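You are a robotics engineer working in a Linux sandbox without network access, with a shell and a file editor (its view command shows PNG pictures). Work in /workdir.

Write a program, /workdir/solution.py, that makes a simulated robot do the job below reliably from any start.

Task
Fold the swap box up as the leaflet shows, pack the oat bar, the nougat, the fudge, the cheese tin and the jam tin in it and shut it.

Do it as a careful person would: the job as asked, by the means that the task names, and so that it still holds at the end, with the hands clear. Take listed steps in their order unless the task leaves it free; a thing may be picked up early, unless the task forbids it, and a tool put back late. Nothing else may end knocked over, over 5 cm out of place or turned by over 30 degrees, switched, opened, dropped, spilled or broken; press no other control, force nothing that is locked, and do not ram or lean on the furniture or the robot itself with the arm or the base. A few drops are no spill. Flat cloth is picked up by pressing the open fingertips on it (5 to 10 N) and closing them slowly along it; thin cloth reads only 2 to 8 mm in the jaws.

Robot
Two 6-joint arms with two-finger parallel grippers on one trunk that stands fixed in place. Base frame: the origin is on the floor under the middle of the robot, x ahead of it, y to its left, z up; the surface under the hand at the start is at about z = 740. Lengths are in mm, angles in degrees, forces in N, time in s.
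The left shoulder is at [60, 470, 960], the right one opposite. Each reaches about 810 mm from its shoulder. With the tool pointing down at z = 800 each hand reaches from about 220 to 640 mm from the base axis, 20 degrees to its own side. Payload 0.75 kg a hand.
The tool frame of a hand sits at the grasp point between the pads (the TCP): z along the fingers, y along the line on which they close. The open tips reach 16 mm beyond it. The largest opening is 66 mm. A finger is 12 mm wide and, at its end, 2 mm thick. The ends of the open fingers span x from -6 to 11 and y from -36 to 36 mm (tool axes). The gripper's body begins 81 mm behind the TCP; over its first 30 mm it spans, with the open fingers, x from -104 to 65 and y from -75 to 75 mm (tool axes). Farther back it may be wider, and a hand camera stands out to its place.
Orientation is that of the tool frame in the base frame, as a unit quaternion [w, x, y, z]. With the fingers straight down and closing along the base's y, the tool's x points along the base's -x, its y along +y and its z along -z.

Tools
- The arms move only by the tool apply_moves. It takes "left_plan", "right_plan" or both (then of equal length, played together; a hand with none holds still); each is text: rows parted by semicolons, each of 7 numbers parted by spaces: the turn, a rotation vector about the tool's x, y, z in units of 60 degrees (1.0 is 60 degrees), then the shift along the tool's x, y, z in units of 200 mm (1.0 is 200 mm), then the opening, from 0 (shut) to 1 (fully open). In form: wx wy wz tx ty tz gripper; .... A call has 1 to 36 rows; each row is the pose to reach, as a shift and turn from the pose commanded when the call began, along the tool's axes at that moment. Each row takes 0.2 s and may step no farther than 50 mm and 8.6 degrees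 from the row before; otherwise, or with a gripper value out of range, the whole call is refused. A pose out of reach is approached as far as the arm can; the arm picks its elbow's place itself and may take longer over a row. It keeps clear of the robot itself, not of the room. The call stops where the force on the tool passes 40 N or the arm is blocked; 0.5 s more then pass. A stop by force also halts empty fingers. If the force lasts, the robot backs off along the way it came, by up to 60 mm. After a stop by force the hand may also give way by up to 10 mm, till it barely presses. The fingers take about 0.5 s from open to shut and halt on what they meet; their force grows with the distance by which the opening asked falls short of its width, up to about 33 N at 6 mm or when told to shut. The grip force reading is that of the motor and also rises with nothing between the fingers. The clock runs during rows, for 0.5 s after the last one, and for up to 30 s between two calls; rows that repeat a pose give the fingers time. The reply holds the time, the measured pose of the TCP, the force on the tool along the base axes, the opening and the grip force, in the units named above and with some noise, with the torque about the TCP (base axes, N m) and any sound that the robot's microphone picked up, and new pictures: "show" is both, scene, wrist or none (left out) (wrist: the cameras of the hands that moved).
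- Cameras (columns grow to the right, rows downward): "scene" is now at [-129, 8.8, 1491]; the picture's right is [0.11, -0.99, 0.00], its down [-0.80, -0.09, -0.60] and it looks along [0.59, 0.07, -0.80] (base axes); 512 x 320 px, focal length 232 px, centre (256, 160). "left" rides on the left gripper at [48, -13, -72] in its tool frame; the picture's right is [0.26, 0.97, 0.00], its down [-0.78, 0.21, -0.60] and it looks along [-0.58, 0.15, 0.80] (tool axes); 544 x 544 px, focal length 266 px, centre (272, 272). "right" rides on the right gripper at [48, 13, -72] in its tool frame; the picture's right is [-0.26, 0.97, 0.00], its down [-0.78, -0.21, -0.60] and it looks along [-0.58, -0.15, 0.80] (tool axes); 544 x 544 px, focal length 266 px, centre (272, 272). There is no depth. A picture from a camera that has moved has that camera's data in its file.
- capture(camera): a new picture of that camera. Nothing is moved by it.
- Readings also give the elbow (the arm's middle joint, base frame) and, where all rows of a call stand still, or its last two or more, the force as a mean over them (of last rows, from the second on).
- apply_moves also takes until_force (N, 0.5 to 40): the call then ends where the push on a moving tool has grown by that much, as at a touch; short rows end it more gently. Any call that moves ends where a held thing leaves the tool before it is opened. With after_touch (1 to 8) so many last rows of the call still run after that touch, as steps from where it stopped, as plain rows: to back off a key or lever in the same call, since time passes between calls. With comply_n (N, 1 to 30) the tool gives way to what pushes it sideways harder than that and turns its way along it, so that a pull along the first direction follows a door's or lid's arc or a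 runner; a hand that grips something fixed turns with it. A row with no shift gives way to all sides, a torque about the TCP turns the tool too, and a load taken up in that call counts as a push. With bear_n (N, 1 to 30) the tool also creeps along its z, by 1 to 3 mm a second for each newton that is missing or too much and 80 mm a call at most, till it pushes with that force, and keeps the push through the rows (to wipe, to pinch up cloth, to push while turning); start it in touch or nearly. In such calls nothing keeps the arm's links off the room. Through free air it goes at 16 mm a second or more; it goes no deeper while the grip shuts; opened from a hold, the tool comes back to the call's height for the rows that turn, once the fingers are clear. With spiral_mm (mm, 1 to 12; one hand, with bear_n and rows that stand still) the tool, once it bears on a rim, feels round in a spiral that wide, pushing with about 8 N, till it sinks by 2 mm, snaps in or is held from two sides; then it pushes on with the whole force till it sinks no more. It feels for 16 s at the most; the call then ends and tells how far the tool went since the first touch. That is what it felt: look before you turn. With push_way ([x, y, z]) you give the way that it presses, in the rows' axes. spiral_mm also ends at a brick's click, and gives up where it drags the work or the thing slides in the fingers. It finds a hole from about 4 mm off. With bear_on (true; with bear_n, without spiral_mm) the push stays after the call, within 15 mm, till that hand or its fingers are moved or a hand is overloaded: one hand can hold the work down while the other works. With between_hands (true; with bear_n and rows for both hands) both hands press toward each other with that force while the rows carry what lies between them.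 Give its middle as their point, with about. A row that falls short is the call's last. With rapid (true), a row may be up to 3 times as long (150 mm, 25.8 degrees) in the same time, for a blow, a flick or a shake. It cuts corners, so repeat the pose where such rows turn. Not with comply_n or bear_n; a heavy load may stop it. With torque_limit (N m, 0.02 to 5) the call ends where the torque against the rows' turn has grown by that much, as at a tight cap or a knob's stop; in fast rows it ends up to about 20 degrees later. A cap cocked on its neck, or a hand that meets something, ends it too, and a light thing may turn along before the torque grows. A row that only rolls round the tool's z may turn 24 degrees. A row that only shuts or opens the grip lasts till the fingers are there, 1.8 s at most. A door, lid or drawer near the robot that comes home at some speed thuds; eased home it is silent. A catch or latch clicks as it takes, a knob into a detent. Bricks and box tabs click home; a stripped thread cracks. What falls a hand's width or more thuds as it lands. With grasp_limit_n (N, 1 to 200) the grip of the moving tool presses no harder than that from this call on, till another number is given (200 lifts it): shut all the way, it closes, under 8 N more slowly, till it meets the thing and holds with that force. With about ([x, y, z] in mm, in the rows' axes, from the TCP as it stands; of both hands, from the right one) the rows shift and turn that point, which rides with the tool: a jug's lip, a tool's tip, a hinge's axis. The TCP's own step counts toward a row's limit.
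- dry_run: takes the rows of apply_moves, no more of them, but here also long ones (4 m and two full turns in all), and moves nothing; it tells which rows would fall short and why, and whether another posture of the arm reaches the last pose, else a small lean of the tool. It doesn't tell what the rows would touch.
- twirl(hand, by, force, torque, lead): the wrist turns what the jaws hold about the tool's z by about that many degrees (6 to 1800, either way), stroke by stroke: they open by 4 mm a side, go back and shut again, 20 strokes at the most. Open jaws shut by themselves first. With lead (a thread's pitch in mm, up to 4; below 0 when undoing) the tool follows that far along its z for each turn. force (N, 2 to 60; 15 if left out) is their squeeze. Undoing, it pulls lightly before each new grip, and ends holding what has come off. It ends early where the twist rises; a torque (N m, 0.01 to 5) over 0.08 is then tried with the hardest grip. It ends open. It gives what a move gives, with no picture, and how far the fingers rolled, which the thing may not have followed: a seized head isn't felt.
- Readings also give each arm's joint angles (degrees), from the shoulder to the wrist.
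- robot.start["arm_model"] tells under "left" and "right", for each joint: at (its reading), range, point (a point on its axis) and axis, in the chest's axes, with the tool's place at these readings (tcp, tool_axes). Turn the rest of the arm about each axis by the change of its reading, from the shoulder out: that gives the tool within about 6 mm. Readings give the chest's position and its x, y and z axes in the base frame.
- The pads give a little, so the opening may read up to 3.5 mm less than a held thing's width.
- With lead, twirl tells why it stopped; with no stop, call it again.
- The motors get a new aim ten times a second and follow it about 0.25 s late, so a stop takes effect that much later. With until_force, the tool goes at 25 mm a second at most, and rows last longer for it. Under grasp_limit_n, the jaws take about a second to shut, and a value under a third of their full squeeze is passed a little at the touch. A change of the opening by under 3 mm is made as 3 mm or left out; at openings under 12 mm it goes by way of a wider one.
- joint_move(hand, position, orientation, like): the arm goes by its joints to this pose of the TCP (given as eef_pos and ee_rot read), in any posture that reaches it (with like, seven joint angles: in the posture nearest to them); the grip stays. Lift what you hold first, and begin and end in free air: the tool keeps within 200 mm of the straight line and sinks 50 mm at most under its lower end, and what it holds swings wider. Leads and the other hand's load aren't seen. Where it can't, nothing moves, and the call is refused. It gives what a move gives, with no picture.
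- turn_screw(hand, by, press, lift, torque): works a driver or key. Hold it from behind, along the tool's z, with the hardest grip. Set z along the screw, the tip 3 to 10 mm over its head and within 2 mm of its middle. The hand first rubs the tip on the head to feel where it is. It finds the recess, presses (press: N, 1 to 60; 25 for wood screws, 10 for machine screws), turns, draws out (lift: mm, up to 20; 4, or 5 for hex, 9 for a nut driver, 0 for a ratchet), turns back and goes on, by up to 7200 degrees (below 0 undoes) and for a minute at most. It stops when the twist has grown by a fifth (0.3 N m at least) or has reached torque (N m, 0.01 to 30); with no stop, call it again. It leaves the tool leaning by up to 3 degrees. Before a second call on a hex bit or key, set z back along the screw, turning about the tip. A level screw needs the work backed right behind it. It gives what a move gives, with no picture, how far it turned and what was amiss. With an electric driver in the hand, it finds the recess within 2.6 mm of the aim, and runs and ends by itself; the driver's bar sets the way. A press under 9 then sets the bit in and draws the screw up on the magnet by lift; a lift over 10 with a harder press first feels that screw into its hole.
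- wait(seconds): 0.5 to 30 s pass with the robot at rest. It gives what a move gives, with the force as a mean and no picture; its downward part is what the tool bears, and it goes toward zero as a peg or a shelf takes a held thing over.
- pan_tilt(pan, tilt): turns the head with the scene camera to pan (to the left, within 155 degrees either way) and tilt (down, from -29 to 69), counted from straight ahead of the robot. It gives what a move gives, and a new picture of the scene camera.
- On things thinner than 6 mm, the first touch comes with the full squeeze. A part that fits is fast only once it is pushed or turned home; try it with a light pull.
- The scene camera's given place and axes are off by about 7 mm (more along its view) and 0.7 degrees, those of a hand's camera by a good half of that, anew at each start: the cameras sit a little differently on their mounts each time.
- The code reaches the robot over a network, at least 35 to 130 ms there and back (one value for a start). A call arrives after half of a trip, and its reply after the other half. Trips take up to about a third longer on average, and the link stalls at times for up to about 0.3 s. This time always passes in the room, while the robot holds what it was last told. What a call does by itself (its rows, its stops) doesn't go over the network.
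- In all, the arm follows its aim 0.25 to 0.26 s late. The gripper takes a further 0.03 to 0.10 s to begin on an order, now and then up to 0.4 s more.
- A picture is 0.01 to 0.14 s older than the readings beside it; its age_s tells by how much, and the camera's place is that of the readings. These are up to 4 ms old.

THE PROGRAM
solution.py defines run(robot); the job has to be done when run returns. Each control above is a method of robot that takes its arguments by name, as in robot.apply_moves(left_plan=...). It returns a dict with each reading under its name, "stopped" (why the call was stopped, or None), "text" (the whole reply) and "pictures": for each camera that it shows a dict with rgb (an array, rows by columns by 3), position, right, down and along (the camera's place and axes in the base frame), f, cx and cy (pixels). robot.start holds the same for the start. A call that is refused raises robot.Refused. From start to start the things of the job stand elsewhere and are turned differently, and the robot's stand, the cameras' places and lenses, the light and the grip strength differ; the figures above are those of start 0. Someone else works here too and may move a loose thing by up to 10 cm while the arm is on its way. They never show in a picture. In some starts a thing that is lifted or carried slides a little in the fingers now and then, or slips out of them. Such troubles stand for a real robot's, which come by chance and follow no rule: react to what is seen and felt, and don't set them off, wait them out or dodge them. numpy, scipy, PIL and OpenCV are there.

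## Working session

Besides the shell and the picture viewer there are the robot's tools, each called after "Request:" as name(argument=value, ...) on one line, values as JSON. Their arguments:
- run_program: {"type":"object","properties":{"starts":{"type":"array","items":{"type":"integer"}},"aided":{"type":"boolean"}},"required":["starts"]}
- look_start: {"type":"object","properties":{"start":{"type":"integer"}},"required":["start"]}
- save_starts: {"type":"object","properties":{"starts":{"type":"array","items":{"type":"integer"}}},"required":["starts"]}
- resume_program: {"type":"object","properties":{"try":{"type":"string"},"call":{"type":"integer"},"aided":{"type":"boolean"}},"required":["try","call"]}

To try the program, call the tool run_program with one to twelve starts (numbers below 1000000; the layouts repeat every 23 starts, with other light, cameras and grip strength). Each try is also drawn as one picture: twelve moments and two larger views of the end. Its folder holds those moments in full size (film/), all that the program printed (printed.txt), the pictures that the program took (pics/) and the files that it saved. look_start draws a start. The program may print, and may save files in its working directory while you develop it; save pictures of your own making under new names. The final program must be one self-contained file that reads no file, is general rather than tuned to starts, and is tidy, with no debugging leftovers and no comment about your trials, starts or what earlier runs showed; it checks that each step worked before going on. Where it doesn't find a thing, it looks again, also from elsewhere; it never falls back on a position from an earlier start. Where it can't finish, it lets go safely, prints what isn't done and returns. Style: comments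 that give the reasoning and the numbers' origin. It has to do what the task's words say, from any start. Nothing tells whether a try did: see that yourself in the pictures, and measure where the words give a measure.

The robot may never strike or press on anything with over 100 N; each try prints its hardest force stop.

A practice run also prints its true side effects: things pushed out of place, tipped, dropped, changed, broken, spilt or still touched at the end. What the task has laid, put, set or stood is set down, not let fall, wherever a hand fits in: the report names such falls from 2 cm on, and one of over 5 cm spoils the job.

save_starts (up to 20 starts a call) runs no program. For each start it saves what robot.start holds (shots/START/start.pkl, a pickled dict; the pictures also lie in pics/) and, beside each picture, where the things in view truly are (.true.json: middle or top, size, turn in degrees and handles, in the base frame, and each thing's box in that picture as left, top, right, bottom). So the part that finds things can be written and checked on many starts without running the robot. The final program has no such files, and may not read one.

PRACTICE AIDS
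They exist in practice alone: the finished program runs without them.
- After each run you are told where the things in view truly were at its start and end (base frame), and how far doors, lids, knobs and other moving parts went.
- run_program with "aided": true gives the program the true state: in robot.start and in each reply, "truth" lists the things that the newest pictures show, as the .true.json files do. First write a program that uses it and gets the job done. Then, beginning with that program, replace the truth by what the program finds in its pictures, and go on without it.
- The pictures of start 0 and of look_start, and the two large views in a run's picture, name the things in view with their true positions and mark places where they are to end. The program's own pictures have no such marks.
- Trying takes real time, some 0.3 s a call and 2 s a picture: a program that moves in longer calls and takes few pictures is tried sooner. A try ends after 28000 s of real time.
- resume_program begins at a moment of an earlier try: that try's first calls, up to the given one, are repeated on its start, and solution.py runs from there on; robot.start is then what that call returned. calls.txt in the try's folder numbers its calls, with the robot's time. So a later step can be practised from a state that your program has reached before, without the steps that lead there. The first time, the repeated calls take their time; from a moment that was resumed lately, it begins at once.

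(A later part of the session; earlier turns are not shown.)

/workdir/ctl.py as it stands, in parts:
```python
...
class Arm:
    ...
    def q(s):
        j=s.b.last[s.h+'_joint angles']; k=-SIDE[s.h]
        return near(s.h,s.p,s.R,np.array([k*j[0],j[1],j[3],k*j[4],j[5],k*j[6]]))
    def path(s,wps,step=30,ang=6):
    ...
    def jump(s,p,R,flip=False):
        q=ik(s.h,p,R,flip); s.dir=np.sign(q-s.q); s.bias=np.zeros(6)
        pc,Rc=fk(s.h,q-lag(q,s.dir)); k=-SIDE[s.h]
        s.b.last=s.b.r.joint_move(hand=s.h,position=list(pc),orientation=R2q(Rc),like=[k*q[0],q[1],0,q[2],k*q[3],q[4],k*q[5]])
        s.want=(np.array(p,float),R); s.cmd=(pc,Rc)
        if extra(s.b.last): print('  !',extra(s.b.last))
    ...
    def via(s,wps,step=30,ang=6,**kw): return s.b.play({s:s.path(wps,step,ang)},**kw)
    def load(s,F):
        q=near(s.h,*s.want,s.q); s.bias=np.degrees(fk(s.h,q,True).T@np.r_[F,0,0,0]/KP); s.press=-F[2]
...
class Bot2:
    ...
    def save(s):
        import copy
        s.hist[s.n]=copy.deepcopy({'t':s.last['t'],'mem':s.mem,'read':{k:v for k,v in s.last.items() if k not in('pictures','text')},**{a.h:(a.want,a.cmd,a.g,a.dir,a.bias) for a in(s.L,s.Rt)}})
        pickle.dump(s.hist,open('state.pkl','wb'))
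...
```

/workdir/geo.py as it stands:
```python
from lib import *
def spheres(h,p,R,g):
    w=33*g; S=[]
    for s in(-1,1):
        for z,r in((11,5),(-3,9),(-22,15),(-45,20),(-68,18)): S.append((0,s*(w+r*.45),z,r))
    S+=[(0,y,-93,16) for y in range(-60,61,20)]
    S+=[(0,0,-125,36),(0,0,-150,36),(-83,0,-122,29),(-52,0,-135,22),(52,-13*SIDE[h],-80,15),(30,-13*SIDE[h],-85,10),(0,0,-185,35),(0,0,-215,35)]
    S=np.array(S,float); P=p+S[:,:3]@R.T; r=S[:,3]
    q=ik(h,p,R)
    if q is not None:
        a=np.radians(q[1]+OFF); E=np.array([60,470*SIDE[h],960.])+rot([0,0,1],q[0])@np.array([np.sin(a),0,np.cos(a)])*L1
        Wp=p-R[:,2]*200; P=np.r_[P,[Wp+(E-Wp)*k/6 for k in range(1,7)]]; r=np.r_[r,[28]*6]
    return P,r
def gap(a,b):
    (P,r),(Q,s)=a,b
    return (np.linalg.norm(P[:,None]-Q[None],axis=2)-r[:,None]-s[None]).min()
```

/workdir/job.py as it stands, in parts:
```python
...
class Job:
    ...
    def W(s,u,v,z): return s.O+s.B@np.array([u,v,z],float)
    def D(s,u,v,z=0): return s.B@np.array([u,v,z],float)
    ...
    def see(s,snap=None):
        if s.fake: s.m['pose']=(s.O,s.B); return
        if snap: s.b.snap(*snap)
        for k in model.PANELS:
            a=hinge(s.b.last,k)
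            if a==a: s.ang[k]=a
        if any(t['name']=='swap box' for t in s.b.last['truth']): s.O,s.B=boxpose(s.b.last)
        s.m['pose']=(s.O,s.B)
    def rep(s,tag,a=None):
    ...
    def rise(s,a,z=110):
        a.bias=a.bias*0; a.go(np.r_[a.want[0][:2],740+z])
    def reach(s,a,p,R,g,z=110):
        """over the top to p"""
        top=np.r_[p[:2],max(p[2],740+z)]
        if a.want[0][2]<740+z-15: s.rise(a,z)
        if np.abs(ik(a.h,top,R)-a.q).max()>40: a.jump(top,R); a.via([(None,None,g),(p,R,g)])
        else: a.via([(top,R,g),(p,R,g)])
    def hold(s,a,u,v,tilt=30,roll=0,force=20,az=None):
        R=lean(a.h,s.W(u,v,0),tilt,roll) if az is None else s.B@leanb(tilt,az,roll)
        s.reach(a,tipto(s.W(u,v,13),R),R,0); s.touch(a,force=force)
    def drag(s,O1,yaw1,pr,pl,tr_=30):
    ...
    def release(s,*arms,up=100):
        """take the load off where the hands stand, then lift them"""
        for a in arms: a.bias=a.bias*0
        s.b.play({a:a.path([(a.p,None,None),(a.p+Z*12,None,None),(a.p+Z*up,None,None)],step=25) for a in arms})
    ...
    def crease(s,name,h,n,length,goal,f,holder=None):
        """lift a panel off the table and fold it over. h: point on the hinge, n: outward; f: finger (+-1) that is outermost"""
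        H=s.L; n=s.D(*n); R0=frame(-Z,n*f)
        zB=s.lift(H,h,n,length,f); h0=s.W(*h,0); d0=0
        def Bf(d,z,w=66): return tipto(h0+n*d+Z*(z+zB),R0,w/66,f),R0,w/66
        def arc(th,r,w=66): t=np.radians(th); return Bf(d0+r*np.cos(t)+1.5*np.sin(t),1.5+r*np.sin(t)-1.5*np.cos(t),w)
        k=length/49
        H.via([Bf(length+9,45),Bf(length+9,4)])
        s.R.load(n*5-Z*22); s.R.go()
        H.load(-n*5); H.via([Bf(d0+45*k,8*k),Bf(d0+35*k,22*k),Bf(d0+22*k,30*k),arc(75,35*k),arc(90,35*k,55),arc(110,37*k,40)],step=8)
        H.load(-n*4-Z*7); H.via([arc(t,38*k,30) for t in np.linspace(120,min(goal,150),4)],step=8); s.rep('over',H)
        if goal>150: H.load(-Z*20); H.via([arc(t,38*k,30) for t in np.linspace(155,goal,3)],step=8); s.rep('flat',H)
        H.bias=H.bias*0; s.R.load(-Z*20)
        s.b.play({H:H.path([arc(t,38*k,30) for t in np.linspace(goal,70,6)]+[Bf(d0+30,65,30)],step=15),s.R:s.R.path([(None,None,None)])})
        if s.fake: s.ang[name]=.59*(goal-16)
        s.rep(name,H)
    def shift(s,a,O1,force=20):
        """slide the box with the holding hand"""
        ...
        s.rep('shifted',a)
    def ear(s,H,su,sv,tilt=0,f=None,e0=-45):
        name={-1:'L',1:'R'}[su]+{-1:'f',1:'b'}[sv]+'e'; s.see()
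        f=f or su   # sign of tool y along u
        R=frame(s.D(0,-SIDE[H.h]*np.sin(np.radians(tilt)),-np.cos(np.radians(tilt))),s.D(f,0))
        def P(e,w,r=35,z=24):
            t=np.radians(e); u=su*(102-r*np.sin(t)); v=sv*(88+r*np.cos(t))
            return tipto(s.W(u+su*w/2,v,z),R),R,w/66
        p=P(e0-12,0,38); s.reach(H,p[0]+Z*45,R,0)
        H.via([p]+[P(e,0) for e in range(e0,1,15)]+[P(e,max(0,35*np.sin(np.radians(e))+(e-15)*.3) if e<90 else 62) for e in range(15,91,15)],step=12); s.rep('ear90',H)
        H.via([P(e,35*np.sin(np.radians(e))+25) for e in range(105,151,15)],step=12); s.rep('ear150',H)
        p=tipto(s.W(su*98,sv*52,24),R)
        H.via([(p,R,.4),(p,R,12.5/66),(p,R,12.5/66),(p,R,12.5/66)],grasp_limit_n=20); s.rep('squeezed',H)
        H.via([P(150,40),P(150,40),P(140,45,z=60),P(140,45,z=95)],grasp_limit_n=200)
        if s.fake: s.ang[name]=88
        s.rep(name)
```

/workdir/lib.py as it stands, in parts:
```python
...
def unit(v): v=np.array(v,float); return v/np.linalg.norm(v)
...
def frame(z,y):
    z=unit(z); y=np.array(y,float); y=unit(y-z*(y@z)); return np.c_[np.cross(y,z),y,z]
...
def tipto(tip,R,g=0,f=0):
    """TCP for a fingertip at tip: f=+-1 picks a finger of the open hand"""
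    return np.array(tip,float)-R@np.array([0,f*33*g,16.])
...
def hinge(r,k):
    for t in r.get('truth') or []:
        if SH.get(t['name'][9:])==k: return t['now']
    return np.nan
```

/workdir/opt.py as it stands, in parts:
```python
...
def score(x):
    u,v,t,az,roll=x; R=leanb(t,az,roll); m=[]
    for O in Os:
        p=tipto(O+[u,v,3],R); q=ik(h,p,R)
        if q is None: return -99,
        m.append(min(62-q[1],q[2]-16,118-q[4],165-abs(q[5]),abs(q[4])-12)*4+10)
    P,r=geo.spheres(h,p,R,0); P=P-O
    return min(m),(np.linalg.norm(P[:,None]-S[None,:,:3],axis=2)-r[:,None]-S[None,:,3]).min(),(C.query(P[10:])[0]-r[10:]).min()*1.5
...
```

Request:
run_program(starts=[0], aided=true)

```text
start 0: the program crashed; ended at 178 s after 109 calls; force stops 2, the hardest at 40 N; side effects: swap box left back ear is still touched; swap box left side is still touched; picture: runs/029_start0/film.png
truly, at the start (base frame, mm): swap box middle [438.0, 59.0, 741.0], turned 7.0 degrees; oat bar middle [308.0, -228.0, 749.0], turned -107.0 degrees; swap box inside top [438.0, 61.0, 743.0], turned 7.0 degrees; nougat middle [391.0, -214.0, 749.0], turned -106.0 degrees; fudge middle [455.0, -247.0, 748.0], turned -93.0 degrees; cheese tin middle [252.0, -349.0, 749.0], turned -81.0 degrees; jam tin middle [475.0, -328.0, 749.0], turned -88.0 degrees; swap box left side middle [313.0, 44.0, 741.0], turned to 0.0 degrees (shut 90.0, open 0.0); swap box left front ear middle [327.0, -73.0, 741.0], turned to -0.0 degrees (shut 90.0, open 0.0); swap box front wall middle [452.0, -56.0, 741.0], turned to -0.0 degrees (shut 90.0, open 0.0); swap box wall top middle [455.0, -84.0, 741.0], turned to -0.0 degrees (shut 90.0, open 0.0); swap box left back ear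 middle [299.0, 159.0, 741.0], turned to 0.0 degrees (shut 90.0, open 0.0); swap box inner wall middle [459.0, -111.0, 741.0], turned to 0.0 degrees (shut 90.0, open 0.0); swap box back wall middle [424.0, 175.0, 741.0], turned to -0.0 degrees (shut 90.0, open 0.0); swap box right side middle [563.0, 74.0, 741.0], turned to 0.0 degrees (shut 90.0, open 0.0); swap box right front ear middle [577.0, -42.0, 741.0], turned to -0.0 degrees (shut 90.0, open 0.0)
truly, at the end (base frame, mm): swap box middle [475.0, 58.0, 743.0], turned 12.0 degrees; oat bar middle [308.0, -228.0, 749.0], turned -107.0 degrees; swap box inside top [474.0, 59.0, 745.0], turned 12.0 degrees; nougat middle [391.0, -214.0, 749.0], turned -106.0 degrees; fudge middle [455.0, -247.0, 748.0], turned -93.0 degrees; cheese tin middle [252.0, -349.0, 749.0], turned -81.0 degrees; jam tin middle [475.0, -328.0, 749.0], turned -88.0 degrees; swap box left back ear middle [367.0, 152.0, 764.0], turned to 12.0 degrees (shut 90.0, open 0.0); swap box inner wall middle [511.0, -110.0, 742.0], turned to 0.0 degrees (shut 90.0, open 0.0); swap box wall top middle [505.0, -83.0, 742.0], turned to 0.1 degrees (shut 90.0, open 0.0); swap box right front ear middle [607.0, -34.0, 764.0], turned to -0.7 degrees (shut 90.0, open 0.0); swap box front wall middle [499.0, -56.0, 742.0], turned to 1.1 degrees (shut 90.0, open 0.0); swap box left side middle [387.0, 38.0, 765.0], turned to 117.9 degrees (shut 90.0, open 0.0); swap box back wall middle [450.0, 171.0, 743.0], turned to -5.2 degrees (shut 90.0, open 0.0); swap box left lid wing middle [312.0, 258.0, 742.0], turned to 0.5 degrees (shut 90.0, open 0.0); swap box left front ear middle [402.0, -77.0, 768.0], turned to -21.6 degrees (shut 90.0, open 0.0)
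truly, parts that move: swap box left side turns from 90 (shut) to 0 (open) degrees: 0 at the start, 0 to 149.4 on the way, 117.9 at the end; swap box left front ear turns from 90 (shut) to 0 (open) degrees: -0 at the start, -34.2 to 0.1 on the way, -21.6 at the end; swap box front wall turns from 90 (shut) to 0 (open) degrees: -0 at the start, -0 to 1.6 on the way, 1.1 at the end; swap box wall top turns from 90 (shut) to 0 (open) degrees: -0 at the start, -0 to 0.1 on the way, 0.1 at the end; swap box left back ear turns from 90 (shut) to 0 (open) degrees: 0 at the start, -34.2 to 15.5 on the way, 12 at the end; swap box inner wall turns from 90 (shut) to 0 (open) degrees: 0 at the start, 0 to 0.1 on the way, 0 at the end; swap box back wall turns from 90 (shut) to 0 (open) degrees: -0 at the start, -6.8 to 0.2 on the way, -5.2 at the end; swap box right side turns from 90 (shut) to 0 (open) degrees: 0 at the start, 0 to 138.6 on the way, 71.7 at the end
 -2 25] w58 box[388, 119, 741]y-1t0 Lfe=-21 Ls=78
#73 rolled A[-5.4  5.5] B[23.6 33.1] e[-2.4 -1.8 -4.7] F[ 3 -4 11] w40 box[387, 119, 741]y-1t0 Rs=11 Lfe=-21 Ls=78
#77 pinch zA3.8 zB0.9 t-2.8 A[-9.6  3.9] B[56.2  0.7] e[-2.  -0.7 -0.1] F[ 6 -5 22] w56 box[388, 119, 741]y-2t0 Rs=11 Lfe=-21 Ls=78
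#79 rolled A[2.  7.8] B[32.7 37.6] e[ 3.9 -0.1 -0.5] F[10 -5 12] w43 box[386, 119, 741]y-1t0 Rs=59 Lfe=-21 Ls=78
#84 over e[-1.1 -0.7  2. ] F[ 8 -3  7] w31 box[377, 118, 741]y5t0 Rs=134 Lfe=-20 Ls=78
#85 flat e[ 5.7 -1.1  3.5] F[ 3 -2 19] w31 box[377, 118, 741]y5t0 Rs=139 Rbe=-7 Rfe=-7 Lfe=-20 Ls=78
#86 Rs e[-1.1 -0.7 -2. ] F[-8  5  0] w31 box[377, 118, 741]y5t0 Rs=73 Lfe=-20 Ls=78
== stage 2 ends at call 87
#89 ear90 e[18.2 20.9  2.7] F[-1 11  3] w62 box[373, 119, 743]y8t1 fw=2 Rbe=10 Rs=116 Lfe=-21 bw=-4 Ls=79
#90 ear150 e[10.6  9.1  1.1] F[-4  8  3] w42 box[373, 119, 741]y8t0 fw=1 Rbe=1 Rs=115 Lfe=-21 Ls=78
#91 squeezed e[5.6 3.9 1. ] F[ 9 -5 -6] w12 box[373, 119, 741]y8t0 fw=1 Rs=112 Rbe=1 Lfe=-21 Ls=78
#92 Rbe  box[369, 120, 741]y10t0 fw=1 Rs=73 Lfe=-21 Ls=78
#95 shifted e[-0.6 -0.4 -0.4] F[10  9 14] w0 box[404, 118, 741]y12t0 Rs=72 Lfe=-22 Ls=78
#98 ear90 e[-3.5  8.1 -0.8] F[-8 15  7] w61 box[424, 108, 743]y7t1 fw=2 Lbe=16 Ls=114 Lfe=-22 bw=-6 Rs=72
#99 ear150 e[10.6 22.5 -1.2] F[-11  27  16] w42 box[445, 91, 744]y7t1 Lbe=15 fw=2 Ls=118 Lfe=-22 bw=-7 Rs=72
#100 squeezed e[ 5.4 18.1 -1.8] F[-11  30  15] w10 box[460, 71, 743]y12t1 Lbe=13 fw=2 Ls=118 Lfe=-22 bw=-6 Rs=72
  ! 101 stopped in row 3 (left hand): the force on the tool passed its limit at 40 N (the readings are from after the stop); the commanded pose is now the measured one
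  WARN right body near Lfe 5 at Lbe
#101 Lbe  box[475, 57, 743]y13t1 Lbe=13 fw=1 Ls=118 Lfe=-22 bw=-6 Rs=72
== stage 3 ends at call 101
Traceback (most recent call last):
  File "solution.py", line 19, in run
    j.release(R); j.hold(R,0,-125,42,-45,az=90); j.ear(L,-1,-1,f=-1)
                  ~~~~~~^^^^^^^^^^^^^^^^^^^^^^^
  File "/workdir/job.py", line 59, in hold
    s.reach(a,tipto(s.W(u,v,13),R),R,0); s.touch(a,force=force)
                                         ~~~~~~~^^^^^^^^^^^^^^^
  File "/workdir/job.py", line 46, in touch
    else: raise Fail('no touch')
          ^^^^^^^^^^^^^^^^^^^^^^
job.Fail: no touch
```

```bash
cd /workdir
head -14 runs/029_start0/printed.txt | cut -c1-170
python3 - <<'E'
s=open('job.py').read()
s=s[:s.index("    def ear(")]+'''    def ear(s,H,su,sv,tilt=0,goal=162,r=34,z=25):
        name={-1:'L',1:'R'}[su]+{-1:'f',1:'b'}[sv]+'e'; s.see(); k=su*sv
        T=rot(np.cross(Z,unit([*(s.W(su*101,sv*88,0)[:2]-[60,470*SIDE[H.h]]),0])),-tilt)
        def P(e,side=84,w=0):
            t=np.radians(e); R=T@frame(-Z,s.D(k*np.cos(t),np.sin(t)))
            return tipto(s.W(su*(101.5+35/np.tan(np.radians(side))-r*np.sin(t)),sv*(88+r*np.cos(t)),z),R)+0*Z,R,w/66
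        e0=s.ang.get(name,0); s0=s.ang.get(name[0]+'s',72)
        p=P(e0,s0,36); s.reach(H,p[0]+Z*35,p[1],p[2])
        H.via([p,P(e0,84,0),P(e0,84,0),P(e0,84,0)],step=12,grasp_limit_n=200); s.rep('gripped',H)
        H.via([P(e) for e in np.linspace(e0,90,13)[1:]],ang=8); s.rep('ear90',H)
        H.via([P(e) for e in np.linspace(90,goal,11)[1:]],ang=8); s.rep('earmax',H)
        p=P(95,78,24)
        H.via([P(e) for e in np.linspace(goal,95,9)[1:]]+[p,p,(p[0]+Z*35,None,None),(p[0]+Z*70,None,None)],ang=8.2)
        if s.fake: s.ang[name]=85
        s.rep(name)
'''
s=s.replace("if goal>150: H.load(-Z*20); H.via([arc(t,38*k,30) for t in np.linspace(155,goal,3)],step=8); s.rep('flat',H)","if goal>150: H.load(-Z*20); H.via([arc(t,40*k,30) for t in np.linspace(155,goal,3)],step=8); s.rep('flat',H)")
s=s.replace("H.load(-n*4-Z*7); H.via([arc(t,38*k,30) for t in np.linspace(120,min(goal,150),4)]","H.load(-n*4-Z*10); H.via([arc(t,40*k,30) for t in np.linspace(120,min(goal,150),4)]")
open('job.py','w').write(s)
E
cat > solution.py <<'E'
import sys,os; sys.path.insert(0,'/workdir')
from job import *
def run(robot):
    j=Job(robot); L,R=j.L,j.R
    def stage(k):
        if j.m.get('done',0)>=k: return False
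        j.k=k; return True
    def done(): j.m['done']=j.k; j.b.save(); print('== stage',j.k,'ends at call',j.b.n)
    if stage(1):
        L.jump([380,260,930],DOWN)
        j.drag((410,115),0,(0,-70),(0,190)); done()
    if stage(2):
        j.see(['scene']); j.hold(R,0,-64,38,-45,az=90); j.shift(R,(412,115))
        j.crease('Ls',(-101.5,62),(-1,0),49,150,1); j.rise(L); j.shift(R,(382,120))
        j.crease('Rs',(101.5,62),(1,0),49,150,1); j.rise(L); done()
    if stage(3):
        j.shift(R,(390,120)); j.ear(L,1,1); j.ear(L,-1,1); done()
    if stage(4):
        j.release(R); j.hold(R,50,-150,42,-45,az=110); j.ear(L,-1,-1); done()
    if stage(5):
        j.release(R); j.hold(R,-40,-150,42,-45,az=70); j.shift(R,(325,145)); j.ear(L,1,-1,6); j.release(R); done()
E
python3 fake.py 0
```

```text
  ! 12 stopped in row 4 (right hand): the force on the tool passed its limit at 40 N (the readings are from after the stop); the commanded pose is now the measured one
#15 dragged e[ 0.6 -7.   0.1] F[ -4 -14  10] w0 box[421, 108, 741]y2t0
== stage 1 ends at call 16
#25 shifted e[-0.5 -0.9 -0.1] F[-1  1 15] w0 box[411, 115, 741]y2t0
#38 pinch zA3.9 zB1.4 t-2.0 A[-9.   4.1] B[56.5  1.6] e[1.6 1.4 0.1] F[ 0  0 19] w53 box[410, 114, 741]y2t0
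#40 rolled A[2.6 6.2] B[30.5 33.8] e[-0.2  1.7 -1.5] F[ 2  0 12] w39 box[410, 114, 741]y2t0 Ls=5
#44 pinch zA3.9 zB1.4 t-2.3 A[-9.4  4.4] B[56.4  1.4] e[-1.5 -0.2 -0. ] F[-3  4 24] w50 box[409, 114, 741]y2t0 Ls=6
#46 rolled A[3.1 6.7] B[35.4 38.6] e[1.  0.  2.2] F[ 1 -2 17] w45 box[409, 114, 741]y2t0 Ls=53
#51 over e[-1.8  3.5  1.3] F[-11   8  18] w31 box[412, 114, 741]y1t0 Lbe=-10 Ls=141 Lfe=-10
#52 flat e[-2.7  3.5  4.8] F[-10  11  32] w30 box[412, 114, 741]y1t0 Lbe=-34 Ls=149 Lfe=-34
#53 Ls e[1.7 1.  0.3] F[ 5 -6 -4] w30 box[412, 114, 741]y1t0 Lbe=-23 Ls=78 Lfe=-23
#58 shifted e[-1.1 -1.1 -0.1] F[-1  0 16] w0 box[388, 119, 741]y-1t0 Ls=78 Lbe=-22 Lfe=-21
#71 pinch zA3.8 zB0.9 t-2.4 A[-9.6  4.1] B[55.8  1.3] e[-3.1 -0.6 -0.2] F[ 2 -2 25] w58 box[388, 119, 741]y-1t0 Lfe=-21 Ls=78
#73 rolled A[-5.4  5.5] B[23.6 33.1] e[-2.4 -1.8 -4.7] F[ 3 -4 11] w40 box[387, 119, 741]y-1t0 Rs=11 Lfe=-21 Ls=78
== stage 1 ends at call 16
== stage 2 ends at call 69
== stage 3 ends at call 83
  WARN call 93 {'hands': np.float64(11.0)}
== stage 4 ends at call 95
  WARN call 97 {'hands': np.float64(11.0)}
  WARN call 98 {'hands': np.float64(9.0), 'joint right': array([  52.,   36.,  110.,  123.,   15., -182.])}
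  WARN call 99 {'joint right': array([  52.,   37.,  110.,  124.,   15., -184.])}
  WARN call 100 {'joint right': array([  52.,   37.,  110.,  126.,   15., -186.])}
  WARN call 101 {'joint right': array([  52.,   38.,  110.,  127.,   16., -187.])}
  WARN call 102 {'joint right': array([  52.,   39.,  112.,  125.,   14., -185.])}
  WARN call 103 {'joint right': array([  65.,   36.,  118.,  159.,   14., -211.]), 'deck right': np.float64(-12.0)}
  WARN call 104 {'joint right': array([  61.,   38.,  114.,  144.,   13., -199.]), 'deck right': np.float64(-5.0)}
  WARN call 105 {'joint right': array([  62.,   36.,  118.,  158.,   14., -210.])}
  WARN call 106 {'joint right': array([  62.,   36.,  118.,  158.,   14., -210.])}
  WARN call 107 {'joint right': array([  62.,   36.,  118.,  158.,   14., -210.])}
  WARN call 108 {'joint right': array([  62.,   36.,  118.,  158.,   14., -210.])}
  WARN call 109 {'joint right': array([  62.,   36.,  118.,  158.,   14., -210.])}
  WARN call 110 {'joint right': array([  62.,   36.,  118.,  158.,   14., -210.])}
  WARN call 111 {'joint right': array([  62.,   36.,  118.,  158.,   14., -210.])}
  WARN call 112 {'joint right': array([  62.,   22.,  121.,  136.,    7., -187.]), 'deck right': np.float64(7.0)}
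== stage 5 ends at call 112
calls 112 t 170.69999999999925
```

```bash
cd /workdir && A='[{"Ls":85,"Rs":85,"Lfe":a,"Rfe":a,"Lbe":85,"Rbe":85} for a in (-10,45,90)]'; python3 opt.py right 90 95 '(-70,70)' '(-150,50)' "$A"; python3 opt.py right 107 111 '(-70,70)' '(-150,50)' "$A"; python3 opt.py right 73 83 '(-70,70)' '(-150,50)' "$A"
```

```text
[[390. 120. 740.]] 1247
[  69. -150.   45.   90. -101.] [51.9 50.1 91.2]
[  43. -150.   48.   90.  177.] [61.5 60.  97.9]
[  70. -150.   48.   83.   96.] [58.2 59.5 88.8]
[  44. -150.   48.   99.  -91.] [49.8 47.8 71.6]
[  24. -136.   48.  111.  -88.] [36.3 36.7 58.2]
[[325. 145. 740.]] 1166
[ -58. -150.   24.   33. -137.] [74.5 74.8 75.6]
[ -70. -150.   48.   44.  -97.] [ 79.6 109.6  78.1]
[ -70. -150.   21.   38. -128.] [74.7 76.9 76.7]
[ -70. -150.   48.   50. -180.] [ 71.9 100.7  72.2]
[ -70. -149.   20.   41. -131.] [75.5 75.8 76.9]
[[390. 120. 740.]] 2382
[ -50. -150.   26.  100. -153.] [ 94.  105.2  93.5]
[ -70. -150.   48.   94. -178.] [ 94.7 131.1  95.3]
[ -70. -150.   46.   95.  180.] [ 95.9 127.6  96. ]
[ -70. -150.   31.  105.   62.] [ 97.3 104.2  98.1]
[   9. -150.   21.   64.  -98.] [84.  89.3 88.4]
```

```bash
cd /workdir && python3 - <<'E'
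s=open('solution.py').read()
s=s.replace("j.hold(R,50,-150,42,-45,az=110)","j.hold(R,55,-150,45,-100,az=90)").replace("j.hold(R,-40,-150,42,-45,az=70)","j.hold(R,-40,-140,30,-110,az=45)")
open('solution.py','w').write(s)
E
python3 fake.py 0
```

```text
== stage 1 ends at call 16
== stage 2 ends at call 69
== stage 3 ends at call 83
== stage 4 ends at call 96
  WARN call 98 {'hands': np.float64(-26.0)}
  WARN call 99 {'hands': np.float64(-26.0)}
  WARN call 100 {'hands': np.float64(-3.0)}
  WARN call 101 {'hands': np.float64(-2.0)}
  WARN call 102 {'hands': np.float64(-2.0)}
  WARN call 103 {'hands': np.float64(10.0)}
  WARN call 104 {'deck right': np.float64(-24.0), 'hands': np.float64(9.0)}
  WARN call 105 {'deck right': np.float64(-23.0)}
  WARN call 106 {'deck right': np.float64(-23.0)}
  WARN call 107 {'deck right': np.float64(-23.0)}
  WARN call 108 {'deck right': np.float64(-23.0)}
  WARN call 109 {'deck right': np.float64(-23.0)}
  WARN call 110 {'deck right': np.float64(-23.0)}
  WARN call 111 {'deck right': np.float64(-23.0)}
  WARN call 112 {'deck right': np.float64(-23.0)}
  WARN call 113 {'deck right': np.float64(-22.0)}
== stage 5 ends at call 113
calls 113 t 172.09999999999923
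```

```bash
cd /workdir && python3 - <<'E'
s=open('opt.py').read()
s=s.replace("abs(q[4])-12)*4+10)","abs(q[4])-12)*4+10); P,r=geo.spheres(h,p,R,0); m.append(2*(np.hypot(np.maximum(P[:,0]-175,0),np.maximum(P[:,2]-833,0))-r).min())")
open('opt.py','w').write(s)
s=open('job.py').read()
s=s.replace("    def hold(s,","""    def park(s,a):
        if a.want[0][2]<835: s.rise(a)
        a.jump(*{'left':([370,300,930],DOWN),'right':([370,-200,930],DOWN)}[a.h])
    def hold(s,""")
open('job.py','w').write(s)
s=open('solution.py').read()
s=s.replace("        j.release(R); j.hold(R,-40","        j.park(L); j.release(R); j.hold(R,-40")
open('solution.py','w').write(s)
E
A='[{"Ls":85,"Rs":85,"Lfe":a,"Rfe":a,"Lbe":85,"Rbe":85} for a in (-10,45,90)]'; python3 fake.py 0 | tail -2;  python3 opt.py right 108 113 '(-70,70)' '(-160,50)' "$A"
```

```text
== stage 5 ends at call 114
calls 114 t 174.09999999999923
[[325. 145. 740.]] 1253
[ -27. -160.   48.   83.  160.] [71.9 68.6 93.2]
[ -70. -160.    4.  150.  -28.] [48.9 45.4 69.2]
[ -28. -160.   48.   79. -179.] [64.2 60.7 99. ]
[  -1. -160.   48.   49.  -20.] [54.7 55.3 57.6]
[ -46. -159.   48.   86.   97.] [70.3 70.1 96.7]
```

```bash
cd /workdir && sed -i 's/j.hold(R,-40,-140,30,-110,az=45)/j.hold(R,-30,-150,46,120,az=85)/' solution.py && python3 fake.py 0 | tail -12
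```

```text
== stage 1 ends at call 16
== stage 2 ends at call 69
== stage 3 ends at call 83
== stage 4 ends at call 96
== stage 5 ends at call 114
calls 114 t 174.09999999999923
```

Request:
run_program(starts=[0], aided=true)

```text
start 0: the program crashed; ended at 220 s after 129 calls; force stops 1, the hardest at 40 N; side effects: swap box left front ear is still touched; picture: runs/030_start0/film.png
truly, at the start (base frame, mm): swap box middle [438.0, 59.0, 741.0], turned 7.0 degrees; oat bar middle [308.0, -228.0, 749.0], turned -107.0 degrees; swap box inside top [438.0, 61.0, 743.0], turned 7.0 degrees; nougat middle [391.0, -214.0, 749.0], turned -106.0 degrees; fudge middle [455.0, -247.0, 748.0], turned -93.0 degrees; cheese tin middle [252.0, -349.0, 749.0], turned -81.0 degrees; jam tin middle [475.0, -328.0, 749.0], turned -88.0 degrees; swap box left side middle [313.0, 44.0, 741.0], turned to 0.0 degrees (shut 90.0, open 0.0); swap box left front ear middle [327.0, -73.0, 741.0], turned to -0.0 degrees (shut 90.0, open 0.0); swap box front wall middle [452.0, -56.0, 741.0], turned to -0.0 degrees (shut 90.0, open 0.0); swap box wall top middle [455.0, -84.0, 741.0], turned to -0.0 degrees (shut 90.0, open 0.0); swap box left back ear middle [299.0, 159.0, 741.0], turned to 0.0 degrees (shut 90.0, open 0.0); swap box inner wall middle [459.0, -111.0, 741.0], turned to 0.0 degrees (shut 90.0, open 0.0); swap box back wall middle [424.0, 175.0, 741.0], turned to -0.0 degrees (shut 90.0, open 0.0); swap box right side middle [563.0, 74.0, 741.0], turned to 0.0 degrees (shut 90.0, open 0.0); swap box right front ear middle [577.0, -42.0, 741.0], turned to -0.0 degrees (shut 90.0, open 0.0)
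truly, at the end (base frame, mm): swap box middle [325.0, 65.0, 741.0], turned -17.0 degrees; oat bar middle [307.0, -229.0, 749.0], turned -107.0 degrees; swap box inside top [325.0, 67.0, 743.0], turned -17.0 degrees; nougat middle [391.0, -214.0, 749.0], turned -106.0 degrees; fudge middle [455.0, -247.0, 748.0], turned -93.0 degrees; cheese tin middle [252.0, -349.0, 749.0], turned -81.0 degrees; jam tin middle [475.0, -328.0, 749.0], turned -88.0 degrees; swap box left front ear middle [187.0, -16.0, 765.0], turned to 2.1 degrees (shut 90.0, open 0.0); swap box wall top middle [283.0, -73.0, 742.0], turned to 1.0 degrees (shut 90.0, open 0.0); swap box front wall middle [291.0, -46.0, 742.0], turned to 0.2 degrees (shut 90.0, open 0.0); swap box inner wall middle [275.0, -99.0, 742.0], turned to 0.2 degrees (shut 90.0, open 0.0); swap box left side middle [220.0, 97.0, 765.0], turned to 71.5 degrees (shut 90.0, open 0.0); swap box lid middle [390.0, 283.0, 741.0], turned to 0.0 degrees (shut 90.0, open 0.0); swap box right front ear middle [409.0, -83.0, 752.0], turned to 0.0 degrees (shut 90.0, open 0.0); swap box left lid wing middle [280.0, 320.0, 742.0], turned to 0.5 degrees (shut 90.0, open 0.0); swap box lid flap middle [421.0, 385.0, 742.0], turned to 0.4 degrees (shut 90.0, open 0.0)
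truly, parts that move: swap box left side turns from 90 (shut) to 0 (open) degrees: 0 at the start, 0 to 138.8 on the way, 71.5 at the end; swap box left front ear turns from 90 (shut) to 0 (open) degrees: -0 at the start, -6.3 to 2.6 on the way, 2.1 at the end; swap box front wall turns from 90 (shut) to 0 (open) degrees: -0 at the start, -0 to 1.1 on the way, 0.2 at the end; swap box wall top turns from 90 (shut) to 0 (open) degrees: -0 at the start, -0 to 1.1 on the way, 1 at the end; swap box left back ear turns from 90 (shut) to 0 (open) degrees: 0 at the start, -6.3 to 139.7 on the way, 74.8 at the end; swap box inner wall turns from 90 (shut) to 0 (open) degrees: 0 at the start, 0 to 0.2 on the way, 0.2 at the end; swap box back wall turns from 90 (shut) to 0 (open) degrees: -0 at the start, -0.3 to 0.6 on the way, -0 at the end; swap box right side turns from 90 (shut) to 0 (open) degrees: 0 at the start, 0 to 62.2 on the way, 26.1 at the end
Rs=26 Lbe=75
#118 earmax e[-7.6 -0.2 68.7] F[  6 -10  -3] w0 box[324, 65, 741]y-17t0 wt=1 Lfe=2 Ls=72 Lbe=75 Rs=26
#119 Lfe  box[324, 65, 741]y-17t0 wt=1 Lfe=2 Rs=26 Ls=72 Lbe=75
== stage 4 ends at call 119
LIMIT right [ 62.7  23.7 133.6 170.7  24.4 -55.3]
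LIMIT right [ 62.7  29.7 132.8 172.3  29.4 -57. ]
  ! 123 right hand out of reach, approached as far as the arm can: row 2 (row 2: the arm would meet the robot's body; short by 7.0 mm and 0.0 degrees)
LIMIT right [ 62.7  30.5 132.6 172.4  30.1 -57.2]
  ! 124 right hand out of reach, approached as far as the arm can: row 1 (row 1: the arm would meet the robot's body; short by 4.0 mm and 0.0 degrees)
LIMIT right [ 65.7  19.4 131.4 170.9  14.5 -53.7]
LIMIT right [ 66.7  20.3 129.7 172.9  13.5 -55. ]
LIMIT right [ 67.5  21.1 127.9 175.1  12.6 -56.5]
LIMIT right [ 68.4  22.1 126.1 177.4  11.7 -58.2]
LIMIT right [ 69.1  23.  124.2 180.   10.7 -60.2]
LIMIT right [ 69.9  23.9 122.4 182.9   9.8 -62.5]
  ! 126 right hand out of reach, approached as far as the arm can: row 6 (row 6: the arm can't take that pose from this posture; short by 9.0 mm and 0.0 degrees)
LIMIT right [ 69.9  24.5 121.1 183.    9.2 -62.6]
LIMIT right [ 69.9  25.2 119.8 183.2   8.6 -62.8]
LIMIT right [ 69.9  25.8 118.6 183.4   7.9 -63. ]
LIMIT right [ 69.9  26.5 117.3 183.7   7.3 -63.3]
LIMIT right [ 69.9  27.1 116.  184.    6.6 -63.6]
LIMIT right [ 69.9  27.8 114.7 184.3   6.  -63.9]
LIMIT right [ 68.8  26.2 118.9 182.9   8.1 -62.4]
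LIMIT right [ 68.7  24.3 122.7 182.3   9.9 -61.7]
#128 shifted e[  4.  -31.1  34.3] F[-1  8 -4] w0 box[325, 65, 741]y-17t0 Lfe=2 wt=1 Ls=72
Traceback (most recent call last):
  File "solution.py", line 21, in run
    j.park(L); j.release(R); j.hold(R,-30,-150,46,120,az=85); j.shift(R,(325,145)); j.ear(L,1,-1,6); j.release(R); done()
                                                                                    ~~~~~^^^^^^^^^^
  File "/workdir/job.py", line 153, in ear
    p=P(e0,s0,36); s.reach(H,p[0]+Z*35,p[1],p[2])
                   ~~~~~~~^^^^^^^^^^^^^^^^^^^^^^^
  File "/workdir/job.py", line 55, in reach
    if np.abs(ik(a.h,top,R)-a.q).max()>40: a.jump(top,R); a.via([(None,None,g),(p,R,g)])
              ~~~~~~~~~~~~~^~~~
TypeError: unsupported operand type(s) for -: 'NoneType' and 'float'
```

```bash
cd /workdir && grep -v LIMIT runs/030_start0/printed.txt | head -36 | cut -c1-190
```

```text
#16 dragged e[ 32.3 -27.7   0.7] F[  4 -14  18] w0 box[421, 110, 741]y3t0 Rw=1
== stage 1 ends at call 17
#28 shifted e[-0.  -0.2 -0.3] F[-4 -2 19] w0 box[412, 116, 741]y2t0
#43 pinch zA3.7 zB1.1 t-2.1 A[-9.1  3.9] B[56.4  1.5] e[1.8 0.6 0.2] F[ 0  3 18] w53 box[411, 116, 741]y2t0
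#45 rolled A[2.4 6.3] B[29.7 33.4] e[-1.5  0.7 -2.3] F[ 0 -2 10] w38 box[411, 116, 741]y2t0 Ls=6
#52 pinch zA3.7 zB1.1 t-3.5 A[-9.8  4.7] B[56.   1.3] e[-6.2 -0.4  0.8] F[-9  7 27] w44 box[422, 113, 741]y0t0 Ls=4
#54 rolled A[6.2 7.8] B[37.3 38.4] e[ 2.1 -0.1  4.1] F[ 0  0 20] w44 box[422, 113, 741]y0t0 Ls=51
#59 over e[-3.2  2.5  0.6] F[-10   4  14] w31 box[425, 114, 741]y-3t0 Lbe=-6 Ls=139 Lfe=-6
#60 Ls e[0.6 0.2 0.9] F[ 6 -7 -3] w30 box[425, 114, 741]y-3t0 Ls=70
#64 shifted e[-1.  -0.2 -0.1] F[-5 -7 22] w0 box[386, 120, 741]y-6t0 Ls=69
#78 pinch zA3.7 zB0.7 t-2.9 A[-9.2  4.1] B[55.9  1. ] e[-1.7 -0.3  0.1] F[ 8 -3 20] w56 box[387, 120, 741]y-6t0 Ls=69
#80 rolled A[-0.2  5.8] B[26.9 31.6] e[-0.2  0.5 -4.3] F[ 7 -4  9] w37 box[385, 120, 741]y-5t0 Rs=13 Ls=69
#84 pinch zA3.7 zB0.7 t-2.7 A[-10.2   3.8] B[55.6  0.6] e[-2.2 -1.9 -0.1] F[ 3 -2 24] w57 box[386, 120, 741]y-5t0 Rs=13 Ls=69
#86 rolled A[0.6 7.8] B[30.8 37.1] e[ 2.6 -0.  -0.8] F[10 -5 13] w42 box[383, 121, 741]y-4t0 Rs=62 Ls=69
  ! 87 stopped in row 1 (left hand): the force on the tool passed its limit at 40 N (the readings are from after the stop); the commanded pose is now the measured one
#91 over e[-9.  -4.5 -3.9] F[ 5 -4 -1] w30 box[353, 116, 742]y6t0 fw=1 Rs=28 wt=1 Ls=69
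#92 Rs e[ 0.7 -3.7  6.7] F[-10   7   2] w30 box[353, 116, 742]y6t0 fw=1 wt=1 Rs=28 Ls=69
== stage 2 ends at call 93
#96 shifted e[-3.8  1.4  2.5] F[-10  -8   4] w0 box[352, 116, 742]y6t0 fw=1 wt=1 Rs=28 Ls=69
#98 gripped e[ 2.4 -4.2  6.8] F[ 8 -5 -4] w0 box[352, 116, 742]y6t0 fw=1 Rs=28 wt=1 Rw=1
#99 ear90 e[ 2.5 -3.5  6. ] F[-6  5  1] w0 box[352, 116, 742]y6t0 fw=1 Rs=28 wt=1 Rw=1
#100 earmax e[ 1.3 -3.2  7. ] F[-7  6  1] w0 box[352, 116, 742]y6t0 Rs=28 fw=1 wt=1 Ls=69
#101 Rbe  box[352, 116, 742]y6t0 fw=1 Rs=28 wt=1 Ls=69
#104 gripped e[ 4.1 -2.   4.5] F[-3  8 14] w2 box[351, 116, 742]y5t0 Lbe=2 Rs=28 wt=1 Ls=88
#105 ear90 e[1.1 0.6 3.8] F[-5  9 13] w2 box[351, 115, 741]y6t0 Lbe=93 Ls=92 Rs=28 wt=1
#106 earmax e[6.8 3.  4.8] F[-2  3 13] w2 box[324, 78, 741]y-13t0 Lbe=140 Rs=27 Ls=90 wt=1
#107 Lbe  box[323, 65, 742]y-17t0 Rs=26 Lbe=75 Ls=73 wt=1
== stage 3 ends at call 107
  ! 115 left hand out of reach, approached as far as the arm can: row 2 (row 2: the arm would meet the robot's body; short by 21.0 mm and 0.0 degrees)
  ! 116 left hand out of reach, approached as far as the arm can: row 1 (row 1: the arm would meet the robot's body; short by 11.0 mm and 0.0 degrees)
#116 gripped e[-3.8  2.1 70.2] F[ 2 -3  8] w36 box[324, 65, 742]y-17t0 wt=1 Lfe=2 Ls=72 Rs=26 Lbe=75
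#117 ear90 e[-7.  -0.3 69.2] F[ 6 -8 -3] w0 box[324, 65, 741]y-17t0 wt=1 Lfe=2 Ls=72 Rs=26 Lbe=75
#118 earmax e[-7.6 -0.2 68.7] F[  6 -10  -3] w0 box[324, 65, 741]y-17t0 wt=1 Lfe=2 Ls=72 Lbe=75 Rs=26
#119 Lfe  box[324, 65, 741]y-17t0 wt=1 Lfe=2 Rs=26 Ls=72 Lbe=75
== stage 4 ends at call 119
  ! 123 right hand out of reach, approached as far as the arm can: row 2 (row 2: the arm would meet the robot's body; short by 7.0 mm and 0.0 degrees)
```

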